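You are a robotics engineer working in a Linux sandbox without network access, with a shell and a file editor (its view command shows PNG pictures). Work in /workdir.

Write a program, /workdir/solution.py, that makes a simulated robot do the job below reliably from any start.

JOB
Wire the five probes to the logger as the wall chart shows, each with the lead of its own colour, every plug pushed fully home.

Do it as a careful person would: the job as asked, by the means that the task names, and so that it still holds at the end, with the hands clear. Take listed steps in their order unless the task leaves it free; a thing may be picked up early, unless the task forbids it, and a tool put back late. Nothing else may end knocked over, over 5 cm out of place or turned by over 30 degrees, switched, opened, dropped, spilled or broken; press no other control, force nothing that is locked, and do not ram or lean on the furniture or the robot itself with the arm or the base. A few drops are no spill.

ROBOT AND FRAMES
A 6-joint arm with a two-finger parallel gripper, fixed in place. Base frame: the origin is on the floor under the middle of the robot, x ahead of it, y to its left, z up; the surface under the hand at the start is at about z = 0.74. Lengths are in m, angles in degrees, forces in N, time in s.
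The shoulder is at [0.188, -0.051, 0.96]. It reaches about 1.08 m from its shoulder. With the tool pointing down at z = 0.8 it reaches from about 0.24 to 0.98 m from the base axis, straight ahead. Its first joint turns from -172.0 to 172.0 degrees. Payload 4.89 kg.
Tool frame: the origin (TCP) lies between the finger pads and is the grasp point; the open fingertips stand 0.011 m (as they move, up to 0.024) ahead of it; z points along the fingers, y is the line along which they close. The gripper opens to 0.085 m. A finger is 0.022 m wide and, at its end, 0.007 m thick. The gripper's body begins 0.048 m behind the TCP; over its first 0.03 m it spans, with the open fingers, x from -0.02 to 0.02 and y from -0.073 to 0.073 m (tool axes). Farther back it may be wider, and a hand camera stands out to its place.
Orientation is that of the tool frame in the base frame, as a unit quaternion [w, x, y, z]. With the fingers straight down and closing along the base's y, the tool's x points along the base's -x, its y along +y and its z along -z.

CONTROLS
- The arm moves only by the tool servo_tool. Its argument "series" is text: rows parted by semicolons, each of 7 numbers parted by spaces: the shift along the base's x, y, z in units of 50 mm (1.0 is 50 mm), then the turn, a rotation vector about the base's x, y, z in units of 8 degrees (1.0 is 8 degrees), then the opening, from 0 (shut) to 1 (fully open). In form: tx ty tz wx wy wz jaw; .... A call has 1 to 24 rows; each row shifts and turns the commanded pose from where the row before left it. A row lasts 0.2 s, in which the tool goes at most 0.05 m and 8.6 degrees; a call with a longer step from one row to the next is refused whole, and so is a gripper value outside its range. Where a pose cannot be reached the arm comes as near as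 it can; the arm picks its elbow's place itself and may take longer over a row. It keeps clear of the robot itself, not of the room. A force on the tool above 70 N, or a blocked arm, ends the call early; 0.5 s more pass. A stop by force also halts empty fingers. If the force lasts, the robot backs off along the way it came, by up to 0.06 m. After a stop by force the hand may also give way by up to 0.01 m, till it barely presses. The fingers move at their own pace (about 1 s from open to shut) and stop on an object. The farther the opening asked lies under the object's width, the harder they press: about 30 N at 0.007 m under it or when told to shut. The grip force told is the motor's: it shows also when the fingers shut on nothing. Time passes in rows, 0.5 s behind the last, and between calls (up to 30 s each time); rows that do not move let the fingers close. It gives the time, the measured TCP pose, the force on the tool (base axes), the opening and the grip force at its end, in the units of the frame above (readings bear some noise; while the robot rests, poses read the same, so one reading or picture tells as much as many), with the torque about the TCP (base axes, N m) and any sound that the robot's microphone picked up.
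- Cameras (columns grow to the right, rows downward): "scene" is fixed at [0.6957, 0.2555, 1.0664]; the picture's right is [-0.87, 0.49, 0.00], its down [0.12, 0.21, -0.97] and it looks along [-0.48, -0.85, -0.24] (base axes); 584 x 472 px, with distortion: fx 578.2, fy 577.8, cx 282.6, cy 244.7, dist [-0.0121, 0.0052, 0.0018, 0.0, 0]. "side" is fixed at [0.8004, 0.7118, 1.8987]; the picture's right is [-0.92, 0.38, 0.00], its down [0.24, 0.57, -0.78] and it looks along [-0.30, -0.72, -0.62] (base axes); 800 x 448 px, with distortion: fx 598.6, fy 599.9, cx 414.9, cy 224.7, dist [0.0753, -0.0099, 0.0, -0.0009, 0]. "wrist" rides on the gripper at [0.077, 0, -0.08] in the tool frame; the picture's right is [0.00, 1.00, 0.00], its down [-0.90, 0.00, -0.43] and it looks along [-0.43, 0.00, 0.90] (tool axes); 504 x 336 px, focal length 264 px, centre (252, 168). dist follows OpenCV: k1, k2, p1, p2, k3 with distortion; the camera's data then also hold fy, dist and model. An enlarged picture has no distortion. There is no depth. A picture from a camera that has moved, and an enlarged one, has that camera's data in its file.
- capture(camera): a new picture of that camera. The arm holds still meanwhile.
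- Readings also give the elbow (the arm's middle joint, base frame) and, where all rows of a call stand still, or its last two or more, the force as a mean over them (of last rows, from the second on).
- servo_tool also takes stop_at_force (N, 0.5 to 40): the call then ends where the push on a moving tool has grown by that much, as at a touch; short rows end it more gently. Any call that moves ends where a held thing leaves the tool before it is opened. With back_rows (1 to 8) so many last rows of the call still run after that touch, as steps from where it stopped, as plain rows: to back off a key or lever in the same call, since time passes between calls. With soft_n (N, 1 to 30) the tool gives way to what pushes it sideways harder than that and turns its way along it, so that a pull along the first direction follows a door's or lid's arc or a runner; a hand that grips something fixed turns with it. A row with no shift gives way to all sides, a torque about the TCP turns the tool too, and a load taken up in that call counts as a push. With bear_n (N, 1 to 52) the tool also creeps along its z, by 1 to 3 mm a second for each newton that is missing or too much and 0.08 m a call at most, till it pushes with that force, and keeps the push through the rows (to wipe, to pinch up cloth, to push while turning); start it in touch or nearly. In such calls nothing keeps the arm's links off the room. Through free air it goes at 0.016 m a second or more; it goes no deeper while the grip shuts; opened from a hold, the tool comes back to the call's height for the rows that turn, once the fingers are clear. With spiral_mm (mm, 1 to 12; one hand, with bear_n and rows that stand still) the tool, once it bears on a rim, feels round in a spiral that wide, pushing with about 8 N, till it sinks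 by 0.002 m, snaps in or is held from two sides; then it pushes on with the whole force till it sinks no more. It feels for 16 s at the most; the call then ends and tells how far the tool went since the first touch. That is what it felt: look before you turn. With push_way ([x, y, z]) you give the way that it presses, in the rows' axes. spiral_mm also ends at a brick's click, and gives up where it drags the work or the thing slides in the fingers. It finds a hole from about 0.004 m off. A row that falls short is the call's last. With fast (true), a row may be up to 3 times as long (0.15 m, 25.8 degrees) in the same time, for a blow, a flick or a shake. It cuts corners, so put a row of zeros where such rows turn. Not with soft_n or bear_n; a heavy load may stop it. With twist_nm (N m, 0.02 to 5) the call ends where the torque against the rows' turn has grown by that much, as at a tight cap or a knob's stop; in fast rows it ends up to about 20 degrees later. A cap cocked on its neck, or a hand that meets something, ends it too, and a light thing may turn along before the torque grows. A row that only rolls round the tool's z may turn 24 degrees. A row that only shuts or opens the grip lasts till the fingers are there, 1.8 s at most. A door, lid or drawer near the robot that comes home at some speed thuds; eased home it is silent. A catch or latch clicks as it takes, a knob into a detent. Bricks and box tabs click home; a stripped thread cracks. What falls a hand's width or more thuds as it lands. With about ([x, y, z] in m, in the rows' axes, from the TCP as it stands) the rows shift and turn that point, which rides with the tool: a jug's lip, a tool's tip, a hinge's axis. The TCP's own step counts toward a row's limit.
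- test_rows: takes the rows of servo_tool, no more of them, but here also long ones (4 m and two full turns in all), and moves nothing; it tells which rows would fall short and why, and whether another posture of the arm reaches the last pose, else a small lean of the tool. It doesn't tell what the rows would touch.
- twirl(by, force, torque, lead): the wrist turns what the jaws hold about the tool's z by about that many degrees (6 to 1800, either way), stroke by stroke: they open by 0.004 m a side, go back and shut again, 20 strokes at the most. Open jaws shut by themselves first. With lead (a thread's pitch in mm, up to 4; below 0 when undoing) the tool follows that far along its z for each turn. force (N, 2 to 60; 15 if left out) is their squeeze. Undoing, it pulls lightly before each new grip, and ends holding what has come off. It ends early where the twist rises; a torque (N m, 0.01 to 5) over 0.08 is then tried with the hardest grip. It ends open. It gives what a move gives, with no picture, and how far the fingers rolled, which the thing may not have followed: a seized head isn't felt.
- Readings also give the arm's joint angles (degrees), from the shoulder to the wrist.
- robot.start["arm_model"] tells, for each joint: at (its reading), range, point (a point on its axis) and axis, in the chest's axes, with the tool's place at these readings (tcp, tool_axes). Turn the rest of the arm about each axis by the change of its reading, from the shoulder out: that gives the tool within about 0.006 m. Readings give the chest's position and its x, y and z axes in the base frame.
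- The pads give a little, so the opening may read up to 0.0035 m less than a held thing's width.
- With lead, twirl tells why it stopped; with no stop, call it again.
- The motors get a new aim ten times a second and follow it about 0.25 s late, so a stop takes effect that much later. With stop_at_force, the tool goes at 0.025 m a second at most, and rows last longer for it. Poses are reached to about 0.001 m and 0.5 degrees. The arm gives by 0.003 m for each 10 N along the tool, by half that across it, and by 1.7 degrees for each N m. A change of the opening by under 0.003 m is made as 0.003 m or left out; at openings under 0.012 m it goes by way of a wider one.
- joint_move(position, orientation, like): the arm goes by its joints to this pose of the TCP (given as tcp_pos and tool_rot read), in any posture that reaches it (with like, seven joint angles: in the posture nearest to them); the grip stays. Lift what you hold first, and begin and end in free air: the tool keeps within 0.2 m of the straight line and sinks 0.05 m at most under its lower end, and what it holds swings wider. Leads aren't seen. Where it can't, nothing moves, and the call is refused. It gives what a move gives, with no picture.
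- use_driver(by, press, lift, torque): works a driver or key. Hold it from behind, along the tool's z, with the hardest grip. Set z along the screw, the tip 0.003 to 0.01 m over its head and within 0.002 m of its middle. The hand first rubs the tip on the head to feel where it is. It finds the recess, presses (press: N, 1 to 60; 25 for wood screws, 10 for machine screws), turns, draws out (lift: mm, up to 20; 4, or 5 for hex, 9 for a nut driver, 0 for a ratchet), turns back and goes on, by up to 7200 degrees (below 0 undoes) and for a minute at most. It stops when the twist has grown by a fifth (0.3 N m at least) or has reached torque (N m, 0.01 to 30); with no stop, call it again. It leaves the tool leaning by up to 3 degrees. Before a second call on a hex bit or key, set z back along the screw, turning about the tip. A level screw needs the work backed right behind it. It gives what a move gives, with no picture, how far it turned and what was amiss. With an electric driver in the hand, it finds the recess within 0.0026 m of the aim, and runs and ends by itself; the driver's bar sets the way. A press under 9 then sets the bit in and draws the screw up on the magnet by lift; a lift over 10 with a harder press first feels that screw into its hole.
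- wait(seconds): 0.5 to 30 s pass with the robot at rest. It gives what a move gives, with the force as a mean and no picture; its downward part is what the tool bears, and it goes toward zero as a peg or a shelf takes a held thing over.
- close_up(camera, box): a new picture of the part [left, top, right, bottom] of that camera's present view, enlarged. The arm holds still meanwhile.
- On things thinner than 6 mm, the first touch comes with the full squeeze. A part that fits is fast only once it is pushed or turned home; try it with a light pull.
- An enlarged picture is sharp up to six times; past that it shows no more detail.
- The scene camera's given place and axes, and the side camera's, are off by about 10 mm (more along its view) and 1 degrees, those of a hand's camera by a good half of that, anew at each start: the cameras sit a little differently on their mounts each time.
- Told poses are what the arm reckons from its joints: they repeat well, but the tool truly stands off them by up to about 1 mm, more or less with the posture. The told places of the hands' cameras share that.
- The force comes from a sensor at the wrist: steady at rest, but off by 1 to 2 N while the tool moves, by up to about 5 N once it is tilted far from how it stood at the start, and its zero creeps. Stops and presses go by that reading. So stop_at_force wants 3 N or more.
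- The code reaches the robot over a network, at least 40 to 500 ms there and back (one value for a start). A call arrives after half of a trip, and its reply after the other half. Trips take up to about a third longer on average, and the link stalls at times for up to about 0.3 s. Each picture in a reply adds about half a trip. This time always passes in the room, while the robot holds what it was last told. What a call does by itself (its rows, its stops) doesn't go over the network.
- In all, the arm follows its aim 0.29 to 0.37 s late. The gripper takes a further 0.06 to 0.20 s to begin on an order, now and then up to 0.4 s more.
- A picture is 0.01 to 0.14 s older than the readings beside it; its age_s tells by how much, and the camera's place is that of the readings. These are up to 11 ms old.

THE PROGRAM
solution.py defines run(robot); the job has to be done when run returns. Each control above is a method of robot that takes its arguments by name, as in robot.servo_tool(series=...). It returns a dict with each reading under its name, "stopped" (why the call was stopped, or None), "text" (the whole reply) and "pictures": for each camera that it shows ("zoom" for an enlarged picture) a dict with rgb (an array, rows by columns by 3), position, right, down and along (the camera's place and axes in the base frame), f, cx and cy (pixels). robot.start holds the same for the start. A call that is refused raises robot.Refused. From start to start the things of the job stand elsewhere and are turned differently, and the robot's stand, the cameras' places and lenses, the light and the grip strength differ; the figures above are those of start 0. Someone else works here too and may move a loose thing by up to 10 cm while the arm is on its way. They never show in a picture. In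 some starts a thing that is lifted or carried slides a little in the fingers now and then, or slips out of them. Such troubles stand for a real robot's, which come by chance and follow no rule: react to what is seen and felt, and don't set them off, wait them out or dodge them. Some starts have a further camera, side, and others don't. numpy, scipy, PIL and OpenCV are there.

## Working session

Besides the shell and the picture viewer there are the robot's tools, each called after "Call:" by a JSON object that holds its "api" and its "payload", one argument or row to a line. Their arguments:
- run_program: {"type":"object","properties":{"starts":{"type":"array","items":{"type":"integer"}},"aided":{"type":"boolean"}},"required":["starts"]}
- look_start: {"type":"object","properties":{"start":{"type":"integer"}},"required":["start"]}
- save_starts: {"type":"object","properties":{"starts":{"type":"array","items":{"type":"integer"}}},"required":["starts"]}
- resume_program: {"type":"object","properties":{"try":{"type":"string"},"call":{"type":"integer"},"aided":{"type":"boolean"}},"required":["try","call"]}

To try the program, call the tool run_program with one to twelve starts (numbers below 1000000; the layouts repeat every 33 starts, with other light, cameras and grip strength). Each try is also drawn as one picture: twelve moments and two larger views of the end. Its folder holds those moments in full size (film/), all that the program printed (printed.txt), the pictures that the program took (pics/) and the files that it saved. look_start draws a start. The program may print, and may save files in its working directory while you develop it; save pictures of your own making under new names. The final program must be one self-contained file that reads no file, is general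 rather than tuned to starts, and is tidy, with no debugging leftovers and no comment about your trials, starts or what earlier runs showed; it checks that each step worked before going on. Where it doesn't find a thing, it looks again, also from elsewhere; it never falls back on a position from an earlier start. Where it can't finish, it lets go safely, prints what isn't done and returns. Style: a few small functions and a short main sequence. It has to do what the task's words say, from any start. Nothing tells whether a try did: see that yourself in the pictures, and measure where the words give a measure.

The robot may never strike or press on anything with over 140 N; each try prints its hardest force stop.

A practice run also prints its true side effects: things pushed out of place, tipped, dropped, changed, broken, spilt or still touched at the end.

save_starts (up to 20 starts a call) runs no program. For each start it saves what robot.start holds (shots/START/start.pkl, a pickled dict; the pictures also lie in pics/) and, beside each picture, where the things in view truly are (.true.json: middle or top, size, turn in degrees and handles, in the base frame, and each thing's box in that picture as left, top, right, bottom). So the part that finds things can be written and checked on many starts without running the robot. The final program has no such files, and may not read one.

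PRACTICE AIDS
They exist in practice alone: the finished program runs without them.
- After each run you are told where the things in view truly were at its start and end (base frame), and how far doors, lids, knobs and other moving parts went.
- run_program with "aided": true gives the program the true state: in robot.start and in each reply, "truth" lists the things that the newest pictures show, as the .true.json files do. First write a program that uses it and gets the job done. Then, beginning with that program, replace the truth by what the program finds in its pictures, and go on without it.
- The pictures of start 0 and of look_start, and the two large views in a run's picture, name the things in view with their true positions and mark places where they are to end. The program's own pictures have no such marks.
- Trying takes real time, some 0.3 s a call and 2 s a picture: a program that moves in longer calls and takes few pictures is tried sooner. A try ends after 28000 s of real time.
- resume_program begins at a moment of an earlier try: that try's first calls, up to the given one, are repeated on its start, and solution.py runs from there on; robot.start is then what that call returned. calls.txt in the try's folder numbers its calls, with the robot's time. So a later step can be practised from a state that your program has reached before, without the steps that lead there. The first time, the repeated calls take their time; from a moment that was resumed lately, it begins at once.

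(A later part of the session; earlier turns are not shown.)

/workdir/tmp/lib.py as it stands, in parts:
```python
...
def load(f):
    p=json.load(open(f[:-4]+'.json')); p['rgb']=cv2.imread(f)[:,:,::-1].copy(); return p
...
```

```bash
cd /workdir; cat src/h_work.py; cat build.sh dev_dbg.py
```

```text
class Socket:
    def __init__(self, colour, name, at):
        self.colour, self.name, self.at, self.filled, self.mended = colour, name, at, False, 0


class Lead:
    """A lead's two sockets, its failed tries in a row and how often it has been laid out anew."""

    def __init__(self, colour, bench, port):
        self.colour, self.misses, self.freed = colour, 0, 0
        self.sockets = [Socket(colour, f"the {colour} probe", bench.probes[COLOURS.index(colour)]),
                        Socket(colour, f"port {port}", bench.ports[port - 1])]

    def empty(self):
        return [socket for socket in self.sockets if not socket.filled]


def scan(arm, bench, shift):
    """Plans of the whole table; shift picks other viewpoints."""
    arm.rise()
    arm.opening = WIDE
    aside, ahead = ((0, -0.125), (-0.07, -0.07), (0.05, -0.17))[shift % 3]
    stops, plans = [-0.17 + aside, 0.13 + aside, 0.43 + aside], []
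    for across in stops if bench.local(arm.at)[0] < stops[1] else stops[::-1]:
        arm.move(bench.place(across, ahead, 0.3), bench.heading, -12)
        plans.append(Plan(arm.look(), bench, (across - 0.22, across + 0.22), (FRONT - 0.03, WALL - 0.02), 0.001))
    return plans


def loose_plugs(bench, plans, lead):
    """A lead's plugs that lie on the table, the one that lies freer first."""
    plugs = distinct([plug for plan in plans for plug in plan.plugs(lead.colour) if lead.colour != "white" or bench.margin(plug.at) > 0.01])
    return sorted(plugs[:len(lead.empty())], key=lambda plug: plug.crossed - plug.score - 2 * min(bench.gap(plug.at), 0.1))


def haul(arm, bench, plans, lead, plugs):
    """Pinches a lead's cable near a plug that cannot be grasped, or is not seen, and lays that end elsewhere."""
    cable = [piece for plan in plans for piece in plan.stretches(lead.colour) if bench.margin(piece.at) > 0]
    if plugs:
        plug = plugs[lead.freed % len(plugs)]
        cable = nearest(cable, plug.at - 0.055 * way(plug.heading))
    else:
        cable = nearest(cable, next((s for s in lead.sockets if s.filled), lead.sockets[0]).at)[::-1]
    skip = lead.freed // 2 * 6 % max(len(cable), 1)
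    grasp = look_closer(arm, bench, cable[skip:] + cable[:skip])
    if grasp and take(arm, grasp):
        tail = plug.at - grasp.piece.at if plugs else 0.1 * unit(grasp.at - bench.origin)
        set_down(arm, bench, plans, grasp, tail * [1, 1, 0])


def plug_in(arm, bench, plans, socket, grasp, first=False):
    """Puts the held plug into a socket, or else lays it down; tells whether it went in."""
    if first:
        hoist(arm, bench, plans, socket)
    if not insert(arm, bench, grasp, socket):
        if arm.width > CABLE / 2:
            set_down(arm, bench, plans, grasp)
        else:
            let_go(arm)
    return socket.filled


def lay_anew(arm, bench, plans, lead, plugs):
    """Frees a lead's loose end: by hoisting the lead again by the plug that is in, or by its cable."""
    filled = [socket for socket in lead.sockets if socket.filled]
    grasp = unplug(arm, bench, filled[0]) if filled and lead.freed % 2 == 0 else None
    if grasp:
        plug_in(arm, bench, plans, lead.sockets[0], grasp, first=True)
    else:
        haul(arm, bench, plans, lead, plugs)
    lead.misses, lead.freed = 0, lead.freed + 1


def rank(bench, lead, plugs):
    """A half-wired lead comes first, then those that lie before the devices; one that resists waits for the others."""
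    waits = lead.freed // 3 + (lead.freed > 0 and lead.misses >= 2)
    return len(lead.empty()) + 2 * waits + max([0] + [np.linalg.norm(plug.at - bench.place(0.1, -0.05, 0)) for plug in plugs])


def wire_one(arm, bench, leads, turn):
    """Looks the table over and plugs in, or at least frees, one plug."""
    plans = scan(arm, bench, turn if any(lead.misses for lead in leads) else 0)
    plugs = {lead: loose_plugs(bench, plans, lead) for lead in leads}
    dbg('SCAN', round(arm.reply['time_s']), [show(bench, p) for c in plugs for p in plugs[c]])
    lead = min(leads, key=lambda lead: rank(bench, lead, plugs[lead]))
    DEV['colour'] = lead.colour
    on_top = lead.freed or len(lead.empty()) == 1
    grasps = (look_closer(arm, bench, [plug]) for plug in plugs[lead][::-1 if lead.misses else 1] if lead.misses < 2)
    grasp = next((grasp for grasp in grasps if grasp and (on_top or grasp.piece.crossed < 0.08)), None)
    if grasp and take(arm, grasp) and plug_in(arm, bench, plans, lead.empty()[0], grasp, first=len(lead.empty()) == 2):
        lead.misses = lead.freed = 0
        for other in leads:
            other.misses = min(other.misses, 1)
    elif grasp or not (lead.misses or len(plugs[lead]) == 2) or lead.freed and lead.misses == 1:
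        lead.misses += 1
    else:
        lay_anew(arm, bench, plans, lead, plugs[lead])


def mend(arm, bench, socket, out):
    """Pushes a plug that is not home; the next time it is drawn and put in anew, which drops a cable caught on its pin."""
    socket.mended += 1
    if socket.mended % 2:
        socket.filled = reseat(arm, bench, socket, out)
    else:
        plans = scan(arm, bench, 0)
        grasp = unplug(arm, bench, socket, out)
        if grasp:
            plug_in(arm, bench, plans, socket, grasp)


def wire_all(arm, bench, leads):
    """Fills the sockets and checks them; gives those that are not right."""
    for turn in range(CYCLES):
        if any(lead.empty() for lead in leads):
            wire_one(arm, bench, [lead for lead in leads if lead.empty()], turn)
            continue
        doubtful = inspect(arm, bench)
        worst = min(doubtful, key=lambda socket: socket.mended, default=None)
        if not worst or worst.mended == 5:
            return list(doubtful)
        mend(arm, bench, worst, doubtful[worst])
    return [socket for lead in leads for socket in lead.empty()] + list(inspect(arm, bench))


def give_up(arm):
    """Lowers what the hand holds till it touches, lets go and takes the hand up."""
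    if arm.opening == 0 and arm.width > CABLE / 4:
        arm.creep(level(arm.at, 0.03), tilt=0, force=5)
        let_go(arm)
    arm.rise()


def run(robot):
    arm, leads = Arm(robot), []
    try:
        arm.unfold()
        bench = survey(arm)
        dev_bench(arm, bench)
        leads = [Lead(colour, bench, port) for colour, port in read_chart(arm, bench).items()]
        bench.sockets = [socket for lead in leads for socket in lead.sockets]
        undone = wire_all(arm, bench, leads)
    except (Failure, robot.Refused) as trouble:
        print(f"Stopped: {trouble}")
        give_up(arm)
        undone = [socket for lead in leads for socket in lead.empty()]
        print("Not done: " + (", ".join(socket.name for socket in undone) or "the wiring and its check"))
        return
    print("Not done: " + ", ".join(socket.name for socket in undone) if undone else "All ten plugs are home.")
cd /workdir && cat src/*.py dev_dbg.py > solution.py && python3 -c "import solution"


np.set_printoptions(precision=4, suppress=True, linewidth=220, legacy='1.25')
DEV = {}
def dbg(*a):
    with open('dbg.txt', 'a') as f:
        print(*a, file=f)
def show(bench, p):
    t, n, _ = bench.local(p.at)
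    return f"{p.colour[0]}{'~' * (p.width < 0.01)}({t:.3f} {n:.3f} {wrap(p.heading - bench.heading):.0f} s{p.score:.2f}" + (f" c{p.crossed:.2f})" if p.crossed > 0.005 else ")")
def dev_bench(arm, bench):
    import pickle
    DEV['bench'] = bench
    pickle.dump(dict(probes=bench.probes, ports=bench.ports, mount=arm.mount), open('bench.pkl', 'wb'))
def dev_look(arm, tag):
    if 'truth' not in arm.robot.start:
        return
    r = arm.robot.close_up(camera='wrist', box=[189, 168, 315, 294])
    ps = [t for t in r['truth'] if 'plug' in t['name']]
    if ps:
        t = min(ps, key=lambda t: np.linalg.norm(t['centre'] - arm.at - arm.axes @ [0, 0, 0.02]))
        dbg('  hand', tag, (arm.axes.T @ (t['centre'] - arm.at) * 1000).round(1), t.get('tilt'), round(arm.tilt))
def dev_snap(arm):
    if 'truth' in arm.robot.start:
        arm.robot.capture(camera='scene')
def dev_twin(arm, bench, colour):
    if 'truth' in arm.robot.start:
        r = arm.robot.capture(camera='scene')
        ps = [t for t in r['truth'] if t['name'] == colour + ' plug' and np.linalg.norm(t['centre'] - arm.at) > 0.06]
        dbg('  twin', bench.local(arm.at).round(3), [(bench.local(np.array(t['centre'])).round(3).tolist(), t.get('tilt')) for t in ps])
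```

```bash
cd /workdir; cat src/b_rough.py src/d_survey.py src/e_chart.py; ls shots; ls runs | tail -20; cat runs/037_start53/calls.txt | cut -c1-200; cat runs/037_start53/printed.txt
```

```text
def find_probe_row(view, res=0.004):
    """The middle of the probes' tops, the heading of their sockets and a score from 0 to 1."""
    span = np.arange(-1.1, 1.1, res)
    ground = grid(UP * (TABLE + 0.085), way(0), way(90), span, span)
    ab = chroma(view.rgb)
    tops = [cv2.blur(view.sample(ground, colour_share(ab, c)), (7, 7)) for c in CHROMA]
    spots = []
    for top in tops:
        rows, cols = np.nonzero(top[::2, ::2] > 0.5)
        spots.append(ground[rows * 2, cols * 2])
    best = (None, None, 0.0)
    if not all(len(s) for s in spots):
        return best
    for heading in range(0, 360, 3):
        ahead, right = way(heading), way(heading - 90)
        first = spots[0][spots[0] @ ahead > 0]
        if not len(first):
            continue

        def seen(k, shift):
            at = (first + k * PITCH * right + shift * ahead)[:, 1::-1].T
            return ndimage.map_coordinates(tops[k], (at - span[0]) / res, order=1)

        fits = np.array([(seen(k, -0.008) + seen(k, 0.008)) / 2 - (seen(k, -0.06) + seen(k, 0.06)) / 2 for k in range(4)])
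        score = (fits.mean(0) + fits.min(0)) / 2
        if score.max() > best[2]:
            best = (first[score.argmax()] + 2 * PITCH * right, heading, score.max())
    return best


def find_probes(arm):
    """The rough middle of the probes' sockets and the heading into them, confirmed by the wrist camera."""
    guesses = sorted((find_probe_row(View(p)) for p in arm.robot.start["pictures"].values()), key=lambda g: -g[2])
    sweep = [(arm.hub * [1, 1, 0] + 0.62 * way(h) + UP * (TABLE + 0.085), h) for h in (-45, -75, -15, 15, 45)]
    for middle, heading in [g[:2] for g in guesses if g[2] > 0.45] + sweep:
        ahead = way(heading)
        arm.move(arm.at + ahead * np.clip((middle - arm.at) @ ahead - 0.2, 0, 0.15))
        arm.aim(middle, heading, 12, 0.36)
        middle, heading, score = find_probe_row(arm.look())
        if score > 0.7:
            return middle * [1, 1, 0] - 0.025 * way(heading) + UP * (TABLE + PROBE_HOLE), wrap(heading)
    raise Failure("the probes were not found")


def dark_discs(view, middle, right, wide, high, res=0.0002):
    """Pixels of the things that look like a socket's hole on an upright face, best first."""
    face = grid(middle, right, -UP, np.arange(-wide, wide, res), np.arange(-high, high, res))
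    half = round(0.0044 / res)
    disc = (np.hypot(*np.mgrid[-half:half + 1, -half:half + 1]) * res > 0.0022).astype(np.float32)
    match = cv2.matchTemplate(view.sample(face).max(2).astype(np.float32), disc, cv2.TM_CCOEFF_NORMED)
    peaks = np.argwhere(((match == ndimage.maximum_filter(match, half)) & (match > 0.75))[1:-1, 1:-1]) + 1
    found = []
    for row, col in sorted(peaks, key=lambda p: -match[tuple(p)]):
        down, across = (0.5 * (a - c) / (a - 2 * b + c - 1e-9) for a, b, c in (match[row - 1:row + 2, col], match[row, col - 1:col + 2]))
        found.append(view.project(face[row + half, col + half] + res * (across * right - down * UP)))
    return np.reshape(found, (-1, 2))


def socket_row(middle, heading):
    return middle + np.arange(-2, 3)[:, None] * PITCH * way(heading - 90)


def match_row(view, guess, heading):
    """The middle and heading of the row of five holes near guess, or None."""
    spots = view.meet(dark_discs(view, guess, way(heading - 90), 0.19, 0.035, 0.0004), guess, UP)
    best, most = None, 3.0
    for a, b in itertools.permutations(spots, 2):
        gaps, across = round(np.linalg.norm(b - a) / PITCH), heading_of(b - a) + 90
        if gaps in (3, 4) and abs(wrap(across - heading)) < 8:
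            for first in range(5 - gaps):
                holes = a + np.arange(-first, 5 - first)[:, None] * (b - a) / gaps
                middle = view.eye + (holes[2] - view.eye) * gaps * PITCH / np.linalg.norm(b - a)
                misses = np.linalg.norm(holes[:, None] - spots, axis=2).min(1)
                count = np.clip(1.5 - misses / 0.004, 0, 1).sum() - 5 * np.linalg.norm(middle - guess)
                if count > most:
                    best, most = (middle, across), count
    return best


def survey_row(arm, guesses, heading):
    """Finds a row of sockets near one of the guesses and takes pictures of it from several sides."""
    for (turn, tilt, distance), guess in itertools.product(((0, 30, 0.26), (10, 25, 0.22), (-10, 35, 0.3)), guesses):
        arm.aim(guess, heading + turn, tilt, distance)
        first = arm.look([84, 56, 420, 280])
        row = match_row(first, guess, heading)
        if row:
            pictures = [first.picture]
            for turn, tilt, distance, below in ((30, 20, 0.22, 5), (0, 0, 0.2, 22), (-30, 20, 0.22, 5)):
                arm.aim(row[0], row[1] + turn, tilt, distance, below)
                top = round(84 + 264 * np.tan(np.radians(below)) * 0.75)
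                pictures.append(arm.look([126, top, 378, top + 168]).picture)
            return np.append(*row), pictures
    raise Failure("a row of sockets was not found")


def adjust(rows, pictures):
    """Fits both rows of sockets and the wrist camera's mount to the holes in all the pictures."""
    def holes(x, k):
        return socket_row(x[4 * k:4 * k + 3], x[4 * k + 3])

    def errors(x):
        views = {(k, i): View(p, x[8:]) for k in (0, 1) for i, p in enumerate(pictures[k])}
        misses = [(views[k, i].project(holes(x, k)[j]) - pixel) * 0.22 / views[k, i].f for k, i, j, pixel in seen]
        return np.append(np.array(misses) / 0.0002, x[8:] / ([0.006] * 3 + [0.01] * 3))

    x = np.concatenate([*rows, np.zeros(6)])
    for window in (0.016, 0.009, 0.007):
        seen = [(k, i, j, pixel) for k in (0, 1) for i, p in enumerate(pictures[k]) for j, hole in enumerate(holes(x, k))
                for pixel in dark_discs(View(p, x[8:]), hole, way(x[4 * k + 3] - 90), window, window)[:1]]
        fit = least_squares(errors, x, loss="soft_l1", x_scale="jac")
        x = fit.x
    good = np.sum(np.abs(fit.fun[:-6]).reshape(-1, 2).max(1) < 3)
    return holes(x, 0), holes(x, 1), x[8:], good


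def survey(arm):
    """The bench's frame and its ten sockets; calibrates the wrist camera on the way."""
    for _ in range(3):
        middle, heading = find_probes(arm)
        probes, probe_pictures = survey_row(arm, [middle], heading)
        beside = probes[:3] + UP * (PORT_HOLE - PROBE_HOLE)
        ports, port_pictures = survey_row(arm, [beside + t * way(probes[3] - 90) for t in (0.29, 0.38, -0.29)], probes[3])
        probes, ports, mount, good = adjust([probes, ports], [probe_pictures, port_pictures])
        if good >= 22:
            arm.mount = mount
            return Bench(probes, ports)
    raise Failure("the sockets could not be measured")


class Bench:
    """Places by how far they lie right of the middle probe, behind the sockets' faces and above the table."""

    def __init__(self, probes, ports):
        self.probes, self.ports = probes, ports
        self.heading = heading_of(probes[4] - probes[0] + ports[4] - ports[0]) + 90
        self.origin = probes[2] * [1, 1, 0] + TABLE * UP
        self.right, self.ahead = way(self.heading - 90), way(self.heading)
        self.axes = np.array([self.right, self.ahead, UP])
        self.sockets = []

    def place(self, *local):
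        return self.origin + np.array(local) @ self.axes

    def local(self, point):
        return (point - self.origin) @ self.axes.T

    def margin(self, point):
        """How far a point lies inside the edges of the free part of the table."""
        right, ahead, _ = self.local(point)
        return min(ahead - FRONT, right - LEFT, RIGHT - right)

    def gap(self, points):
        """The least distance from the points to the devices, the wall and the plugs that are in."""
        logger = self.local(self.ports[2])[0]
        boxes = [((-0.125, 0, 0), (0.125, 0.08, 0.09)), ((logger - 0.118, 0, 0), (logger + 0.118, 0.08, 0.067)), ((-9, WALL, 0), (9, 9, 9))]
        boxes += [(self.local(s.at) - (0.007, 0.04, 0.007), self.local(s.at) + (0.007, 0, 0.007)) for s in self.sockets if s.filled]
        local = self.local(points)
        return min(np.linalg.norm(local - np.clip(local, low, high), axis=-1).min() for low, high in boxes)

    def hides(self, point, eye):
        """Whether a device or a plug that is in stands between the eye and a point."""
        return self.gap(np.linspace(point, eye, 150)) < 0.001


def read_digit(view, bench, start, res=0.0003):
    """The digit that ends the text in the box right of start, or None if it is unclear."""
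    box = view.sample(grid(start, bench.right, -UP, np.arange(0.004, 0.1, res), np.arange(-0.012, 0.012, res)))
    grey = cv2.GaussianBlur(box.mean(2), (0, 0), 1)
    paper, ink = np.percentile(grey, [75, 4])
    labels, _ = ndimage.label(grey < (paper + ink) / 2)
    glyphs = [(rows, cols) for rows, cols in ndimage.find_objects(labels)
              if 0.01 < (rows.stop - rows.start) * res < 0.02 and (cols.stop - cols.start) * res > 0.006]
    if not glyphs:
        return None
    glyph = cv2.resize(paper - grey[max(glyphs, key=lambda g: g[1].start)], (24, 32), interpolation=cv2.INTER_AREA)
    likeness = {}
    for digit, stroke in DIGITS.items():
        drawn = cv2.polylines(np.zeros((32, 24)), [np.int32(np.reshape(stroke, (-1, 2)) * (1.9, 2.7) + 2.5)], False, 1, 5)
        likeness[digit] = np.corrcoef(cv2.GaussianBlur(drawn, (0, 0), 1.5).ravel(), glyph.ravel())[0, 1]
    second, best = sorted(likeness, key=likeness.get)[-2:]
    return best if likeness[best] > max(0.6, likeness[second] + 0.08) else None


def chart_lines(view, bench, res=0.001):
    """Where each coloured line of the chart ends on the right."""
    wall = grid(bench.place(0, WALL, 0), bench.right, UP, np.arange(-0.25, 0.55, res), np.arange(0.55, 0.11, -res))
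    ab = chroma(view.rgb)
    ends = {}
    for colour in CHROMA:
        labels, _ = ndimage.label(view.sample(wall, colour_share(ab, colour, np.median(ab, (0, 1)))) > 0.3, np.ones((3, 3)))
        rows, cols = np.nonzero(labels == np.bincount(labels.ravel(), labels.ravel() > 0).argmax())
        if 0.15 < np.ptp(cols) * res < 0.5:
            ends[colour] = wall[round(rows[cols > cols.max() - 15].mean()), cols.max()]
    return ends


def read_chart(arm, bench):
    """The logger's port for each colour; white takes the one that the coloured lines leave."""
    for across, turn, distance in ((0.15, -15, 0.4), (0.18, -5, 0.38), (0.12, -25, 0.46), (0.15, -15, 0.5)):
        arm.aim(bench.place(across, WALL, 0.29), bench.heading + turn, 48, distance, -7)
        view, ports = arm.look([84, 0, 420, 224]), {}
        wide = View(dict(view.picture, f=view.f / 1.5, cx=252, cy=168), arm.mount)
        for colour, end in chart_lines(view, bench).items():
            col, row = np.clip(wide.project(end + 0.05 * bench.right), (48, 32), (456, 304)).round()
            ports[colour] = read_digit(arm.look([col - 48, row - 32, col + 48, row + 32]), bench, end)
        left = set(DIGITS) - set(ports.values())
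        if len(left) == 1:
            return dict(ports, white=left.pop())
    raise Failure("the chart could not be read")
0
1
10
11
12
13
14
15
16
17
18
19
2
20
21
22
23
24
25
26
27
28
29
3
30
31
32
4
5
6
7
8
9
027_start0
027_start21
028_start33
028_start40
028_start46
029_start0
030_start13
031_start13
032_start13
033_start12
033_start46
034_start37
034_start61
034_start66
035_start12
036_start40
037_start35
037_start44
037_start53
037_start63
1 5.6 s servo_tool
2 8.2 s servo_tool
3 27.3 s servo_tool
4 36.5 s servo_tool
5 50.7 s servo_tool
6 64.9 s servo_tool
Stopped: the arm could not be unfolded
Not done: the wiring and its check
```

View /workdir/runs/037_start53/film.png

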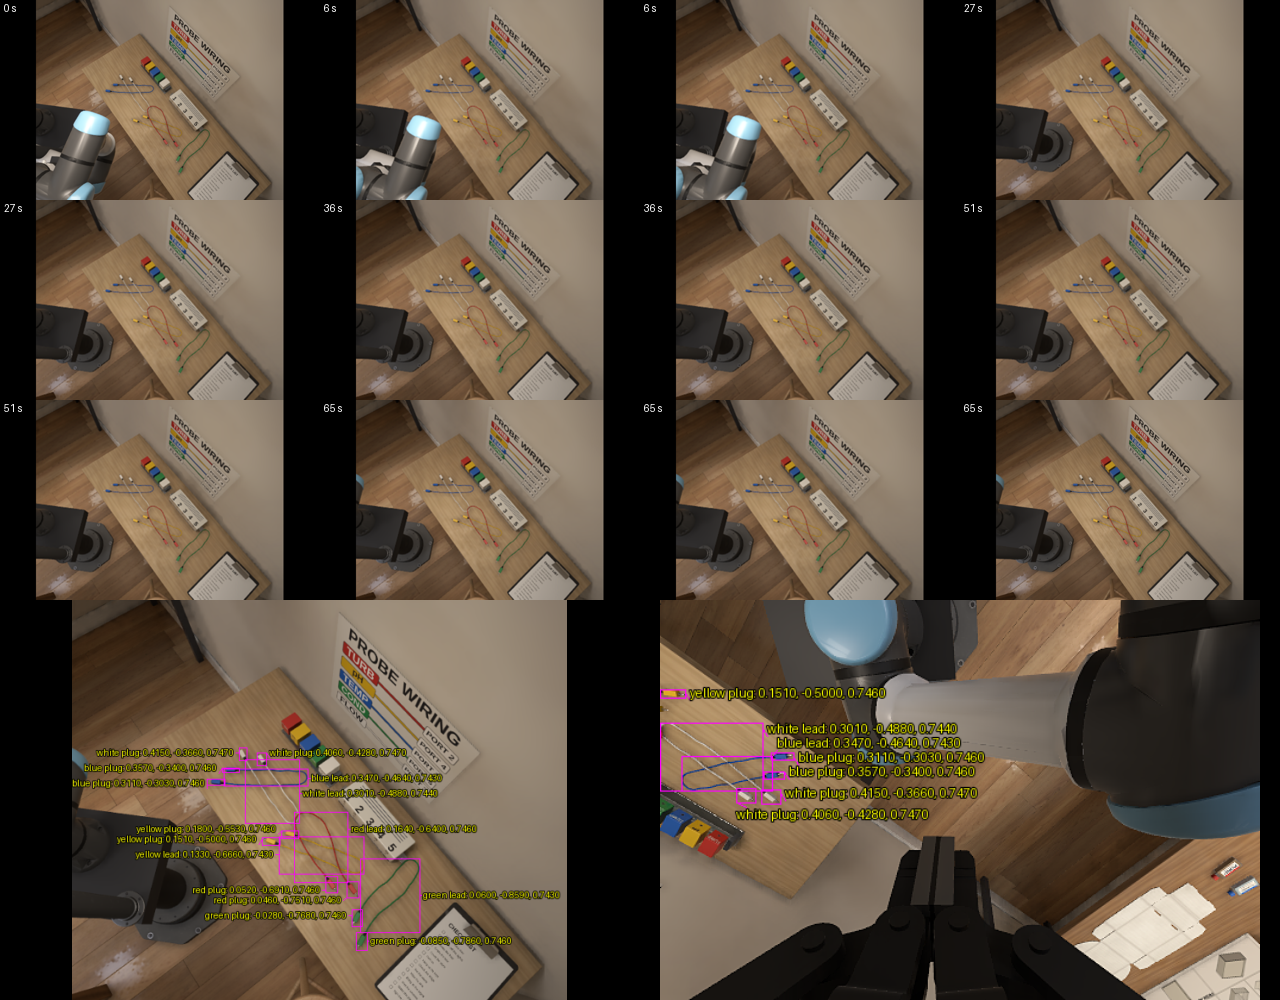

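Call:
{"api": "save_starts", "payload": {
  "starts": [53,63,44,35,1000,1001,1002,1003,1004,1005,1006,1007,1008,1009,1010,1011,1012,1013,1014,1015]
}}

```text
shots/53: start.pkl, pics/000_scene.true.json, pics/000_wrist.true.json, pics/000_side.true.json
shots/63: start.pkl, pics/000_scene.true.json, pics/000_wrist.true.json, pics/000_side.true.json
shots/44: start.pkl, pics/000_scene.true.json, pics/000_wrist.true.json, pics/000_side.true.json
shots/35: start.pkl, pics/000_scene.true.json, pics/000_wrist.true.json, pics/000_side.true.json
shots/1000: start.pkl, pics/000_scene.true.json, pics/000_wrist.true.json, pics/000_side.true.json
shots/1001: start.pkl, pics/000_scene.true.json, pics/000_wrist.true.json, pics/000_side.true.json
shots/1002: start.pkl, pics/000_scene.true.json, pics/000_wrist.true.json, pics/000_side.true.json
shots/1003: start.pkl, pics/000_scene.true.json, pics/000_wrist.true.json, pics/000_side.true.json
shots/1004: start.pkl, pics/000_scene.true.json, pics/000_wrist.true.json, pics/000_side.true.json
shots/1005: start.pkl, pics/000_scene.true.json, pics/000_wrist.true.json, pics/000_side.true.json
shots/1006: start.pkl, pics/000_scene.true.json, pics/000_wrist.true.json, pics/000_side.true.json
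shots/1007: start.pkl, pics/000_scene.true.json, pics/000_wrist.true.json, pics/000_side.true.json
shots/1008: start.pkl, pics/000_scene.true.json, pics/000_wrist.true.json, pics/000_side.true.json
shots/1009: start.pkl, pics/000_scene.true.json, pics/000_wrist.true.json, pics/000_side.true.json
shots/1010: start.pkl, pics/000_scene.true.json, pics/000_wrist.true.json, pics/000_side.true.json
shots/1011: start.pkl, pics/000_scene.true.json, pics/000_wrist.true.json, pics/000_side.true.json
shots/1012: start.pkl, pics/000_scene.true.json, pics/000_wrist.true.json, pics/000_side.true.json
shots/1013: start.pkl, pics/000_scene.true.json, pics/000_wrist.true.json, pics/000_side.true.json
shots/1014: start.pkl, pics/000_scene.true.json, pics/000_wrist.true.json, pics/000_side.true.json
shots/1015: start.pkl, pics/000_scene.true.json, pics/000_wrist.true.json, pics/000_side.true.json
```

```bash
cd /workdir; ls runs/037_start53; cat runs/037_start53/dbg.txt 2>/dev/null
```

```text
calls.txt
film
film.png
pics
printed.txt
solution.py
```

```bash
cd /workdir; cat > tmp/joints.py <<'E'
import pickle,glob,numpy as np
np.set_printoptions(precision=3,suppress=True,linewidth=200)
S=sorted((int(p.split('/')[1]) for p in glob.glob('shots/*/start.pkl')), key=lambda s:(s%33,s))
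for s in S:
    d=pickle.load(open(f'shots/{s}/start.pkl','rb'))
    print(s%33,s,np.array(d['joint angles']),np.array(d['tcp_pos']),np.array(d['tool_rot']),np.array(d['chest position'])+d['arm_model']['point'][0], list(d['pictures']))
E
python3 tmp/joints.py
```

```text
0 0 [-111.8   41.7    0.    48.2   89.8   90.  -111.7] [-0.103 -0.769  1.036] [0. 0. 1. 0.] [ 0.06 -0.    0.96] ['scene', 'wrist', 'side']
1 1 [-40.6   0.3   0.  102.  102.2  89.9 -40.5] [ 0.515 -0.214  1.06 ] [0.    0.001 1.    0.001] [ 0.06 -0.    0.96] ['scene', 'wrist', 'side']
2 2 [-113.5   -0.2    0.   110.3  110.2   90.  -113.5] [-0.003 -0.481  1.008] [0. 0. 1. 0.] [0.06 0.   0.96] ['scene', 'wrist', 'side']
2 35 [-45.5   6.8   0.   90.   96.8  90.1 -45.6] [ 0.534 -0.292  1.094] [ 0.     0.     1.    -0.001] [0.06 0.   0.96] ['scene', 'wrist', 'side']
3 3 [-59.8   8.4   0.  100.1 108.5  90.  -59.8] [ 0.444 -0.394  1.014] [0. 0. 1. 0.] [0.06 0.   0.96] ['scene', 'wrist', 'side']
4 4 [-120.4   45.7    0.    29.8   75.5   90.  -120.4] [-0.221 -0.744  1.113] [0. 0. 1. 0.] [0.06 0.   0.96] ['scene', 'wrist', 'side']
5 5 [-113.9    8.6    0.    89.6   98.4   89.9 -113.9] [-0.041 -0.559  1.082] [ 0.     0.     1.    -0.002] [0.06 0.   0.96] ['scene', 'wrist', 'side']
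6 6 [-109.7   41.5    0.    44.1   85.5   90.  -109.7] [-0.074 -0.772  1.067] [0. 0. 1. 0.] [0.06 0.   0.96] ['scene', 'wrist', 'side']
7 7 [-71.7   1.4   0.  109.5 110.9  90.  -71.8] [ 0.337 -0.41   1.003] [0. 0. 1. 0.] [0.06 0.   0.96] ['scene', 'wrist', 'side']
8 8 [-100.4   -1.5    0.   100.6   99.2   90.  -100.5] [ 0.105 -0.493  1.081] [-0.001 -0.001  1.     0.   ] [0.06 0.   0.96] ['scene', 'wrist', 'side']
9 9 [-68.2  13.7   0.   80.7  94.4  90.  -68.2] [ 0.404 -0.499  1.101] [0.    0.    1.    0.001] [0.06 0.   0.96] ['scene', 'wrist', 'side']
10 10 [-47.9   4.3   0.  104.4 108.7  90.  -48. ] [ 0.496 -0.284  1.016] [0. 0. 1. 0.] [ 0.06 -0.    0.96] ['scene', 'wrist', 'side']
10 1000 [-105.9   -7.4    0.   113.4  106.    90.  -105.8] [ 0.074 -0.443  1.031] [0.    0.001 1.    0.   ] [0.06 0.   0.96] ['scene', 'wrist', 'side']
11 11 [-89.9  -1.3   0.  109.2 108.   90.  -89.9] [ 0.195 -0.463  1.022] [0. 0. 1. 0.] [0.06 0.   0.96] ['scene', 'wrist', 'side']
11 44 [-122.1   46.2    0.    29.    75.1   90.  -122. ] [-0.244 -0.737  1.113] [0.    0.001 1.    0.   ] [0.06 0.   0.96] ['scene', 'wrist', 'side']
11 1001 [-69.4  -8.1   0.  106.   97.9  90.1 -69.5] [ 0.336 -0.354  1.085] [ 0.    -0.001  1.    -0.001] [0.06 0.   0.96] ['scene', 'wrist', 'side']
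12 12 [-63.3 -13.8   0.  122.1 108.2  90.  -63.3] [ 0.346 -0.27   1.008] [0.    0.    1.    0.001] [ 0.06 -0.    0.96] ['scene', 'wrist', 'side']
12 1002 [-56.6   8.5   0.   97.5 106.   90.  -56.6] [ 0.469 -0.376  1.03 ] [0. 0. 1. 0.] [0.06 0.   0.96] ['scene', 'wrist', 'side']
13 13 [-87.6   0.4   0.  104.4 104.9  90.  -87.6] [ 0.214 -0.476  1.043] [0. 0. 1. 0.] [0.06 0.   0.96] ['scene', 'wrist', 'side']
13 1003 [-96.7   3.    0.   99.6 102.7  90.  -96.7] [ 0.135 -0.517  1.057] [0. 0. 1. 0.] [0.06 0.   0.96] ['scene', 'wrist', 'side']
14 14 [-114.7    9.5    0.    92.7  102.1   90.1 -114.8] [-0.049 -0.558  1.054] [-0.001 -0.001  1.     0.001] [0.06 0.   0.96] ['scene', 'wrist', 'side']
14 1004 [-81.7   0.8   0.   94.   94.8  90.  -81.7] [ 0.265 -0.472  1.11 ] [0. 0. 1. 0.] [0.06 0.   0.96] ['scene', 'wrist', 'side']
15 15 [-106.5   -5.8    0.   100.6   94.8   90.  -106.5] [ 0.061 -0.467  1.108] [0. 0. 1. 0.] [ 0.06 -0.    0.96] ['scene', 'wrist', 'side']
15 1005 [-52.1  11.7   0.   81.9  93.7  90.  -52.2] [ 0.52  -0.374  1.109] [0. 0. 1. 0.] [0.06 0.   0.96] ['scene', 'wrist', 'side']
16 16 [-118.9   43.5    0.    52.9   96.4   90.  -118.9] [-0.2   -0.75   0.983] [ 0.     0.     1.    -0.001] [ 0.06 -0.    0.96] ['scene', 'wrist', 'side']
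16 1006 [-38.2  -8.7   0.  103.   94.3  90.  -38.2] [ 0.478 -0.158  1.109] [0. 0. 1. 0.] [ 0.06 -0.    0.96] ['scene', 'wrist', 'side']
17 17 [-113.8    7.7    0.    96.4  104.1   90.  -113.8] [-0.034 -0.545  1.043] [0.    0.    1.    0.001] [0.06 0.   0.96] ['scene', 'wrist', 'side']
17 1007 [ 80.  -88.8   0.   79.1  -9.7  90.   80. ] [-0.14  -0.362  1.113] [0. 0. 1. 0.] [ 0.06 -0.    0.96] ['scene', 'wrist', 'side']
18 18 [-45.9  -6.4   0.  101.1  94.5  90.1 -46. ] [ 0.464 -0.225  1.108] [-0.002 -0.001  1.     0.   ] [0.06 0.   0.96] ['scene', 'wrist', 'side']
18 1008 [-90.8  -7.9   0.  113.9 106.   90.  -90.8] [ 0.188 -0.42   1.031] [0. 0. 1. 0.] [0.06 0.   0.96] ['scene', 'wrist', 'side']
19 19 [-113.5   -1.4    0.   106.6  105.    89.9 -113.5] [-0.003 -0.482  1.04 ] [0.001 0.    1.    0.001] [ 0.06 -0.    0.96] ['scene', 'wrist', 'side']
19 1009 [-45.1 -12.5   0.  114.5 102.   90.1 -44.9] [ 0.431 -0.183  1.051] [ 0.     0.002  1.    -0.001] [ 0.06 -0.    0.96] ['scene', 'wrist', 'side']
20 20 [-82.8  13.3   0.   88.3 101.6  90.  -82.8] [ 0.266 -0.56   1.053] [0. 0. 1. 0.] [0.06 0.   0.96] ['scene', 'wrist', 'side']
20 53 [ 80.4 -88.8   0.   79.2  -9.7  90.   80.5] [-0.137 -0.363  1.113] [0.001 0.    1.    0.   ] [0.06 0.   0.96] ['scene', 'wrist', 'side']
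20 1010 [-102.9   -0.8    0.   104.8  104.    90.  -102.8] [ 0.085 -0.492  1.048] [0.    0.001 1.    0.001] [0.06 0.   0.96] ['scene', 'wrist', 'side']
21 21 [-91.2 -11.6   0.  120.1 108.6  90.  -91.2] [ 0.186 -0.389  1.01 ] [ 0.     0.     1.    -0.001] [0.06 0.   0.96] ['scene', 'wrist', 'side']
21 1011 [-70.5 -15.4   0.  115.8 100.4  90.  -70.7] [ 0.311 -0.307  1.057] [ 0.    -0.002  1.     0.   ] [0.06 0.   0.96] ['scene', 'wrist', 'side']
22 22 [-99.3   1.    0.  108.2 109.2  90.  -99.2] [ 0.116 -0.493  1.014] [0. 0. 1. 0.] [0.06 0.   0.96] ['scene', 'wrist', 'side']
22 1012 [-115.9   43.     0.    53.8   96.8   90.  -115.9] [-0.16  -0.759  0.983] [0. 0. 1. 0.] [0.06 0.   0.96] ['scene', 'wrist', 'side']
23 23 [-92.9  14.3   0.   85.3  99.5  90.1 -92.8] [ 0.163 -0.597  1.064] [-0.001  0.002  1.     0.002] [ 0.06 -0.    0.96] ['scene', 'wrist', 'side']
23 1013 [-64.8  12.4   0.   88.8 101.   90.  -64.9] [ 0.426 -0.464  1.057] [ 0.    -0.001  1.     0.001] [0.06 0.   0.96] ['scene', 'wrist', 'side']
24 24 [-110.8    8.9    0.    93.6  102.6   90.1 -110.9] [-0.01  -0.56   1.053] [-0.001 -0.001  1.    -0.001] [0.06 0.   0.96] ['scene', 'wrist', 'side']
24 1014 [-38.9 -17.9   0.  110.6  92.8  90.  -38.9] [ 0.425 -0.122  1.104] [0. 0. 1. 0.] [0.06 0.   0.96] ['scene', 'wrist', 'side']
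25 25 [-59.6  -8.6   0.  102.3  93.7  90.  -59.6] [ 0.392 -0.301  1.113] [0. 0. 1. 0.] [0.06 0.   0.96] ['scene', 'wrist', 'side']
25 1015 [-110.5    4.5    0.   103.6  108.1   90.  -110.4] [ 0.009 -0.521  1.02 ] [0. 0. 1. 0.] [0.06 0.   0.96] ['scene', 'wrist', 'side']
26 26 [-101.2    1.4    0.   100.9  102.3   89.8 -101.1] [ 0.097 -0.51   1.06 ] [ 0.002  0.     1.    -0.001] [0.06 0.   0.96] ['scene', 'wrist', 'side']
27 27 [-89.9  -8.4   0.  108.1  99.8  90.  -89.9] [ 0.195 -0.424  1.072] [0. 0. 1. 0.] [0.06 0.   0.96] ['scene', 'wrist', 'side']
28 28 [-42.  -14.1   0.  119.9 105.7  90.  -42. ] [ 0.427 -0.15   1.024] [ 0.    -0.001  1.     0.   ] [ 0.06 -0.    0.96] ['scene', 'wrist', 'side']
29 29 [-120.4   45.7    0.    29.8   75.5   90.  -120.4] [-0.221 -0.744  1.112] [0. 0. 1. 0.] [ 0.06 -0.    0.96] ['scene', 'wrist', 'side']
30 30 [ 80.  -88.8   0.   79.1  -9.7  90.   80. ] [-0.14  -0.362  1.113] [0. 0. 1. 0.] [ 0.06 -0.    0.96] ['scene', 'wrist', 'side']
30 63 [-42.5  -9.7   0.  107.4  97.8  90.  -42.5] [ 0.458 -0.183  1.084] [ 0.     0.     1.    -0.001] [0.06 0.   0.96] ['scene', 'wrist', 'side']
31 31 [-107.    -0.5    0.   108.6  108.1   90.  -107. ] [ 0.051 -0.487  1.021] [0. 0. 1. 0.] [0.06 0.   0.96] ['scene', 'wrist', 'side']
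32 32 [-109.6   -2.4    0.   106.3  104.    90.  -109.6] [ 0.03  -0.481  1.048] [0. 0. 1. 0.] [0.06 0.   0.96] ['scene', 'wrist', 'side']
```

```bash
cd /workdir; ls -d runs/*start30; for r in runs/*start30; do echo $r; head -12 $r/calls.txt; head -20 $r/printed.txt | cut -c1-220; done; cat tmp/mkexp.py; cat tmp/rep.sh
```

```text
runs/009_start30
runs/010_start30
runs/011_start30
runs/012_start30
runs/013_start30
runs/014_start30
runs/015_start30
runs/016_start30
runs/017_start30
runs/009_start30
1 5.7 s servo_tool
2 6.9 s servo_tool
3 7.0 s capture
refused it found no way there; nothing moved
refused it found no way there; nothing moved
over 6.9 6 [ 0.0867 -0.3692  1.0711] -194.8 -0.0 [115.4, -95.1, 0.0, 92.0, -3.2, 89.9, -49.8] None None
None None 0.0
AttributeError: 'NoneType' object has no attribute 'radians'

The above exception was the direct cause of the following exception:

Traceback (most recent call last):
  File "solution.py", line 184, in run
    n=way(h); t=way(h-90)
  File "solution.py", line 25, in way
    return np.array([np.cos(np.radians(heading)), np.sin(np.radians(heading)), 0.0])
                            ~~~~~~~~~~^^^^^^^^^
TypeError: loop of ufunc does not support argument 0 of type NoneType which has no callable radians method
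runs/010_start30
1 1.6 s servo_tool
2 2.8 s servo_tool
3 4.0 s servo_tool
4 5.1 s servo_tool
5 6.3 s servo_tool
6 7.5 s servo_tool
7 8.6 s servo_tool
8 9.8 s servo_tool
9 11.0 s servo_tool
10 12.2 s servo_tool
11 13.3 s servo_tool
12 14.5 s servo_tool
-0.3908998701623684 0.13395604318971047
up 1.6 1 [-0.1396 -0.3618  1.2624] 0.0 0.0 [80.1, -67.1, 0.0, 52.3, -14.6, 90.0, 80.1] None []
in 2.8 2 [-0.1339 -0.3285  1.2627] 0.0 0.0 [80.0, -68.2, 0.0, 59.1, -9.3, 90.0, 80.0] None ["out of reach, approached as far as the arm can: row 2 (row 2: the arm would meet the robot's body; short by 0.026 m and 0.0 deg
refused it found no way there; nothing moved
in 4.0 3 [-0.1338 -0.3286  1.2626] 0.0 0.0 [80.0, -68.2, 0.0, 59.1, -9.2, 90.0, 80.0] None ["out of reach, approached as far as the arm can: row 1 (row 1: the arm would meet the robot's body; short by 0.03 m and 0.0 degr
refused it found no way there; nothing moved
in 5.1 5 [-0.1338 -0.3286  1.2626] 0.0 0.0 [80.0, -68.2, 0.0, 59.1, -9.2, 90.0, 80.0] None ["out of reach, approached as far as the arm can: row 1 (row 1: the arm would meet the robot's body; short by 0.03 m and 0.0 degr
refused it found no way there; nothing moved
in 6.3 8 [-0.1338 -0.3286  1.2626] 0.0 0.0 [80.0, -68.2, 0.0, 59.1, -9.2, 90.0, 80.0] None ["out of reach, approached as far as the arm can: row 1 (row 1: the arm would meet the robot's body; short by 0.03 m and 0.0 degr
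refused it found no way there; nothing moved
in 7.5 10 [-0.1338 -0.3286  1.2626] 0.0 0.0 [80.0, -68.2, 0.0, 59.1, -9.2, 90.0, 80.0] None ["out of reach, approached as far as the arm can: row 1 (row 1: the arm would meet the robot's body; short by 0.03 m and 0.0 deg
refused it found no way there; nothing moved
in 8.6 11 [-0.1338 -0.3286  1.2626] 0.0 0.0 [80.0, -68.2, 0.0, 59.1, -9.2, 90.0, 80.0] None ["out of reach, approached as far as the arm can: row 1 (row 1: the arm would meet the robot's body; short by 0.03 m and 0.0 deg
refused it found no way there; nothing moved
in 9.8 13 [-0.1338 -0.3286  1.2626] 0.0 0.0 [80.0, -68.2, 0.0, 59.1, -9.2, 90.0, 80.0] None ["out of reach, approached as far as the arm can: row 1 (row 1: the arm would meet the robot's body; short by 0.03 m and 0.0 deg
refused it found no way there; nothing moved
in 11.0 15 [-0.1338 -0.3286  1.2626] 0.0 0.0 [80.0, -68.2, 0.0, 59.1, -9.2, 90.0, 80.0] None ["out of reach, approached as far as the arm can: row 1 (row 1: the arm would meet the robot's body; short by 0.03 m and 0.0 de
refused it found no way there; nothing moved
in 12.2 17 [-0.1338 -0.3286  1.2626] 0.0 0.0 [80.0, -68.2, 0.0, 59.1, -9.2, 90.0, 80.0] None ["out of reach, approached as far as the arm can: row 1 (row 1: the arm would meet the robot's body; short by 0.03 m and 0.0 de
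refused it found no way there; nothing moved
runs/011_start30
1 1.2 s servo_tool
2 2.9 s joint_move
3 3.0 s capture
4 4.8 s joint_move
5 5.0 s capture
6 6.6 s joint_move
7 6.7 s capture
8 7.1 s capture
9 10.7 s joint_move
10 10.8 s capture
11 13.5 s capture
12 13.8 s capture
jm 2.9 2 [ 0.1026 -0.4068  1.178 ] 35.0 -0.0 [115.1, -80.0, 0.0, 69.9, -9.9, 89.9, 80.1] None []
jm 4.8 5 [ 0.3284 -0.3089  1.1778] 70.0 -0.1 [150.1, -80.0, 0.0, 70.0, -10.0, 89.9, 80.1] None []
jm 6.6 7 [ 0.1779 -0.2229  1.3521] 70.0 -0.1 [150.1, -54.9, 0.0, 60.1, 5.0, 89.9, 80.1] None []
refused [150, -35, 0, 60, 25, 90, 80] [-0.0261 -0.1052  1.4212] it found no way there; nothing moved
jm 10.7 12 [-0.0683 -0.0374  1.4701] -222.3 15.5 [137.8, -34.0, 0.0, 56.0, 37.6, 93.8, -1.0] the force on the tool passed its limit at 221 N (the readings are from after the stop) (hand on the robot's body); the commande
refused [70, -20, 0, 60, 40, 90, 60] [0.0047 0.2399 1.4175] it found no way there; nothing moved
refused [20, -20, 0, 70, 50, 90, 30] [0.2537 0.213  1.3691] it found no way there; nothing moved
refused [-30, -15, 0, 80, 65, 90, 0] [ 0.426  -0.0567  1.294 ] it found no way there; nothing moved
jm 15.9 25 [-0.1272 -0.0866  1.5057] -179.8 33.5 [160.2, -36.4, 0.0, 64.1, 61.8, 87.2, -22.0] the arm was blocked (hand on the robot's body); the commanded pose is now the measured one []
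runs/012_start30
1 1.2 s servo_tool
2 2.6 s joint_move
3 4.2 s joint_move
4 5.8 s joint_move
5 7.1 s joint_move
6 8.4 s joint_move
7 9.8 s joint_move
8 11.2 s joint_move
9 12.6 s joint_move
10 13.9 s joint_move
11 15.3 s joint_move
12 16.4 s joint_move
Traceback (most recent call last):
  File "solution.py", line 337, in run
    arm.unfold()
    ~~~~~~~~~~^^
  File "solution.py", line 206, in unfold
    raise Failure("the arm could not be unfolded")
<run_path>.Failure: the arm could not be unfolded
runs/013_start30
1 1.2 s servo_tool
2 6.8 s servo_tool
3 8.2 s servo_tool
4 11.2 s servo_tool
5 17.0 s servo_tool
6 20.8 s servo_tool
7 22.3 s servo_tool
Traceback (most recent call last):
  File "solution.py", line 336, in run
    arm.unfold()
    ~~~~~~~~~~^^
  File "solution.py", line 205, in unfold
    raise Failure("the arm could not be unfolded")
<run_path>.Failure: the arm could not be unfolded
runs/014_start30
1 1.2 s servo_tool
2 18.8 s servo_tool
3 21.7 s servo_tool
4 28.4 s servo_tool
5 31.4 s servo_tool
6 43.3 s servo_tool
7 48.7 s servo_tool
8 68.1 s servo_tool
9 71.9 s servo_tool
10 81.2 s servo_tool
11 82.2 s servo_tool
12 89.0 s servo_tool
Traceback (most recent call last):
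  File "solution.py", line 336, in run
    arm.unfold()
    ~~~~~~~~~~^^
  File "solution.py", line 205, in unfold
    raise Failure("the arm could not be unfolded")
<run_path>.Failure: the arm could not be unfolded
runs/015_start30
1 1.2 s servo_tool
2 18.8 s servo_tool
3 21.7 s servo_tool
4 28.4 s servo_tool
5 31.4 s servo_tool
6 43.3 s servo_tool
7 48.7 s servo_tool
8 71.0 s servo_tool
9 90.2 s servo_tool
10 93.0 s servo_tool
11 100.5 s servo_tool
12 101.5 s servo_tool
Traceback (most recent call last):
  File "solution.py", line 336, in run
    arm.unfold()
    ~~~~~~~~~~^^
  File "solution.py", line 205, in unfold
    raise Failure("the arm could not be unfolded")
<run_path>.Failure: the arm could not be unfolded
runs/016_start30
1 1.2 s servo_tool
2 18.8 s servo_tool
3 21.7 s servo_tool
4 28.4 s servo_tool
5 31.4 s servo_tool
6 43.3 s servo_tool
7 48.7 s servo_tool
8 71.0 s servo_tool
9 84.2 s servo_tool
10 85.2 s servo_tool
Traceback (most recent call last):
  File "solution.py", line 336, in run
    arm.unfold()
    ~~~~~~~~~~^^
  File "solution.py", line 205, in unfold
    raise Failure("the arm could not be unfolded")
<run_path>.Failure: the arm could not be unfolded
runs/017_start30
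1 5.6 s servo_tool
2 8.2 s servo_tool
3 27.3 s servo_tool
4 36.5 s servo_tool
5 50.8 s servo_tool
6 65.0 s servo_tool
7 78.5 s servo_tool
8 95.4 s servo_tool
9 97.5 s servo_tool
10 99.1 s servo_tool
11 99.2 s capture
12 101.0 s servo_tool
[0.29   0.0004 0.0336] -45.06892645664996 [-0.0074 -0.0018 -0.0085 -0.0014  0.0001  0.0088]
import sys,pickle,glob,re,numpy as np
run,main=sys.argv[1],sys.argv[2]
b=pickle.load(open(f'/workdir/runs/{run}/bench.pkl','rb'))
start=int(run.split('start')[1])
s0=pickle.load(open(f'/workdir/shots/{start%33}/start.pkl','rb'))
src=''.join(open(f).read() for f in sorted(glob.glob('/workdir/src/*.py')))+open('/workdir/dev_dbg.py').read()
tl=lambda d:{k:np.asarray(v).tolist() for k,v in d.items()}
src+=f"""
BENCH={tl(b)!r}
def resume(robot):
    robot.start.setdefault('arm_model',{tl(s0['arm_model'])!r})
    arm = Arm(robot)
    arm.mount = np.array(BENCH['mount'])
    return arm, Bench(np.array(BENCH['probes']), np.array(BENCH['ports']))
"""+open(main).read()
open('/workdir/solution.py','w').write(src)
for d in $(ls -d /workdir/runs/$1_*); do echo "== $d"; python3 /workdir/tmp/show.py $d | cut -c1-${2:-400}; done
```

```bash
cd /workdir; cat > solution.py <<'E'
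def run(robot):
    for k,v in robot.start.items():
        if k!='pictures': print(k,v)
E
python3 - <<'E'
import pickle,numpy as np
np.set_printoptions(precision=4,suppress=True)
for s in (30,53,1007):
    d=pickle.load(open(f'/workdir/shots/{s}/start.pkl','rb'))
    print(s); 
    for k,v in d['arm_model'].items(): print(k,np.array(v))
E
```

```text
30
at [ 80.   -88.84   0.    79.11  -9.7   90.    80.02]
range [[-170.  170.]
 [ -95.  112.]
 [   0.    0.]
 [   2.  164.]
 [ -66.  273.]
 [-170.  170.]
 [-175.  175.]]
point [[ 0.06    0.      0.    ]
 [-0.0759  0.024   0.    ]
 [-0.0759  0.024   0.    ]
 [-0.0207 -0.4172  0.0086]
 [-0.0322 -0.4825  0.395 ]
 [-0.1573 -0.4604  0.395 ]
 [-0.1399 -0.3619  0.295 ]]
axis [[ 0.      0.      1.    ]
 [-0.9848  0.1737  0.    ]
 [ 0.      0.      0.    ]
 [-0.9848  0.1737  0.    ]
 [ 0.9848 -0.1737  0.    ]
 [-0.1737 -0.9848 -0.0005]
 [ 0.0001  0.0005 -1.    ]]
slides [False False False False False False False]
tcp [-0.1399 -0.3618  0.153 ]
tool_axes [[-1.      0.0003 -0.0001]
 [ 0.0003  1.      0.0005]
 [ 0.0001  0.0005 -1.    ]]
53
at [ 80.44 -88.84   0.    79.16  -9.66  90.05  80.46]
range [[-170.  170.]
 [ -95.  112.]
 [   0.    0.]
 [   2.  164.]
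 [ -66.  273.]
 [-170.  170.]
 [-175.  175.]]
point [[ 0.06    0.      0.    ]
 [-0.0761  0.0229  0.    ]
 [-0.0761  0.0229  0.    ]
 [-0.0175 -0.4178  0.0086]
 [-0.0284 -0.4828  0.395 ]
 [-0.1537 -0.4617  0.395 ]
 [-0.137  -0.3631  0.2951]]
axis [[ 0.      0.      1.    ]
 [-0.9861  0.1661  0.    ]
 [ 0.      0.      0.    ]
 [-0.9861  0.1661  0.    ]
 [ 0.9861 -0.1661  0.    ]
 [-0.1661 -0.9861 -0.0004]
 [ 0.0009  0.0002 -1.    ]]
slides [False False False False False False False]
tcp [-0.1368 -0.3631  0.153 ]
tool_axes [[-1.      0.0003 -0.0009]
 [ 0.0003  1.      0.0002]
 [ 0.0009  0.0002 -1.    ]]
1007
at [ 79.99 -88.82   0.    79.11  -9.72  90.    79.99]
range [[-170.  170.]
 [ -95.  112.]
 [   0.    0.]
 [   2.  164.]
 [ -66.  273.]
 [-170.  170.]
 [-175.  175.]]
point [[ 0.06    0.      0.    ]
 [-0.0759  0.024   0.    ]
 [-0.0759  0.024   0.    ]
 [-0.0208 -0.4172  0.0088]
 [-0.0323 -0.4823  0.3952]
 [-0.1573 -0.4603  0.3952]
 [-0.1399 -0.3618  0.2951]]
axis [[ 0.      0.      1.    ]
 [-0.9848  0.1738  0.    ]
 [ 0.      0.      0.    ]
 [-0.9848  0.1738  0.    ]
 [ 0.9848 -0.1738  0.    ]
 [-0.1738 -0.9848  0.0002]
 [ 0.     -0.0002 -1.    ]]
slides [False False False False False False False]
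tcp [-0.1399 -0.3618  0.1531]
tool_axes [[-1.      0.      0.    ]
 [ 0.      1.     -0.0002]
 [ 0.     -0.0002 -1.    ]]
```

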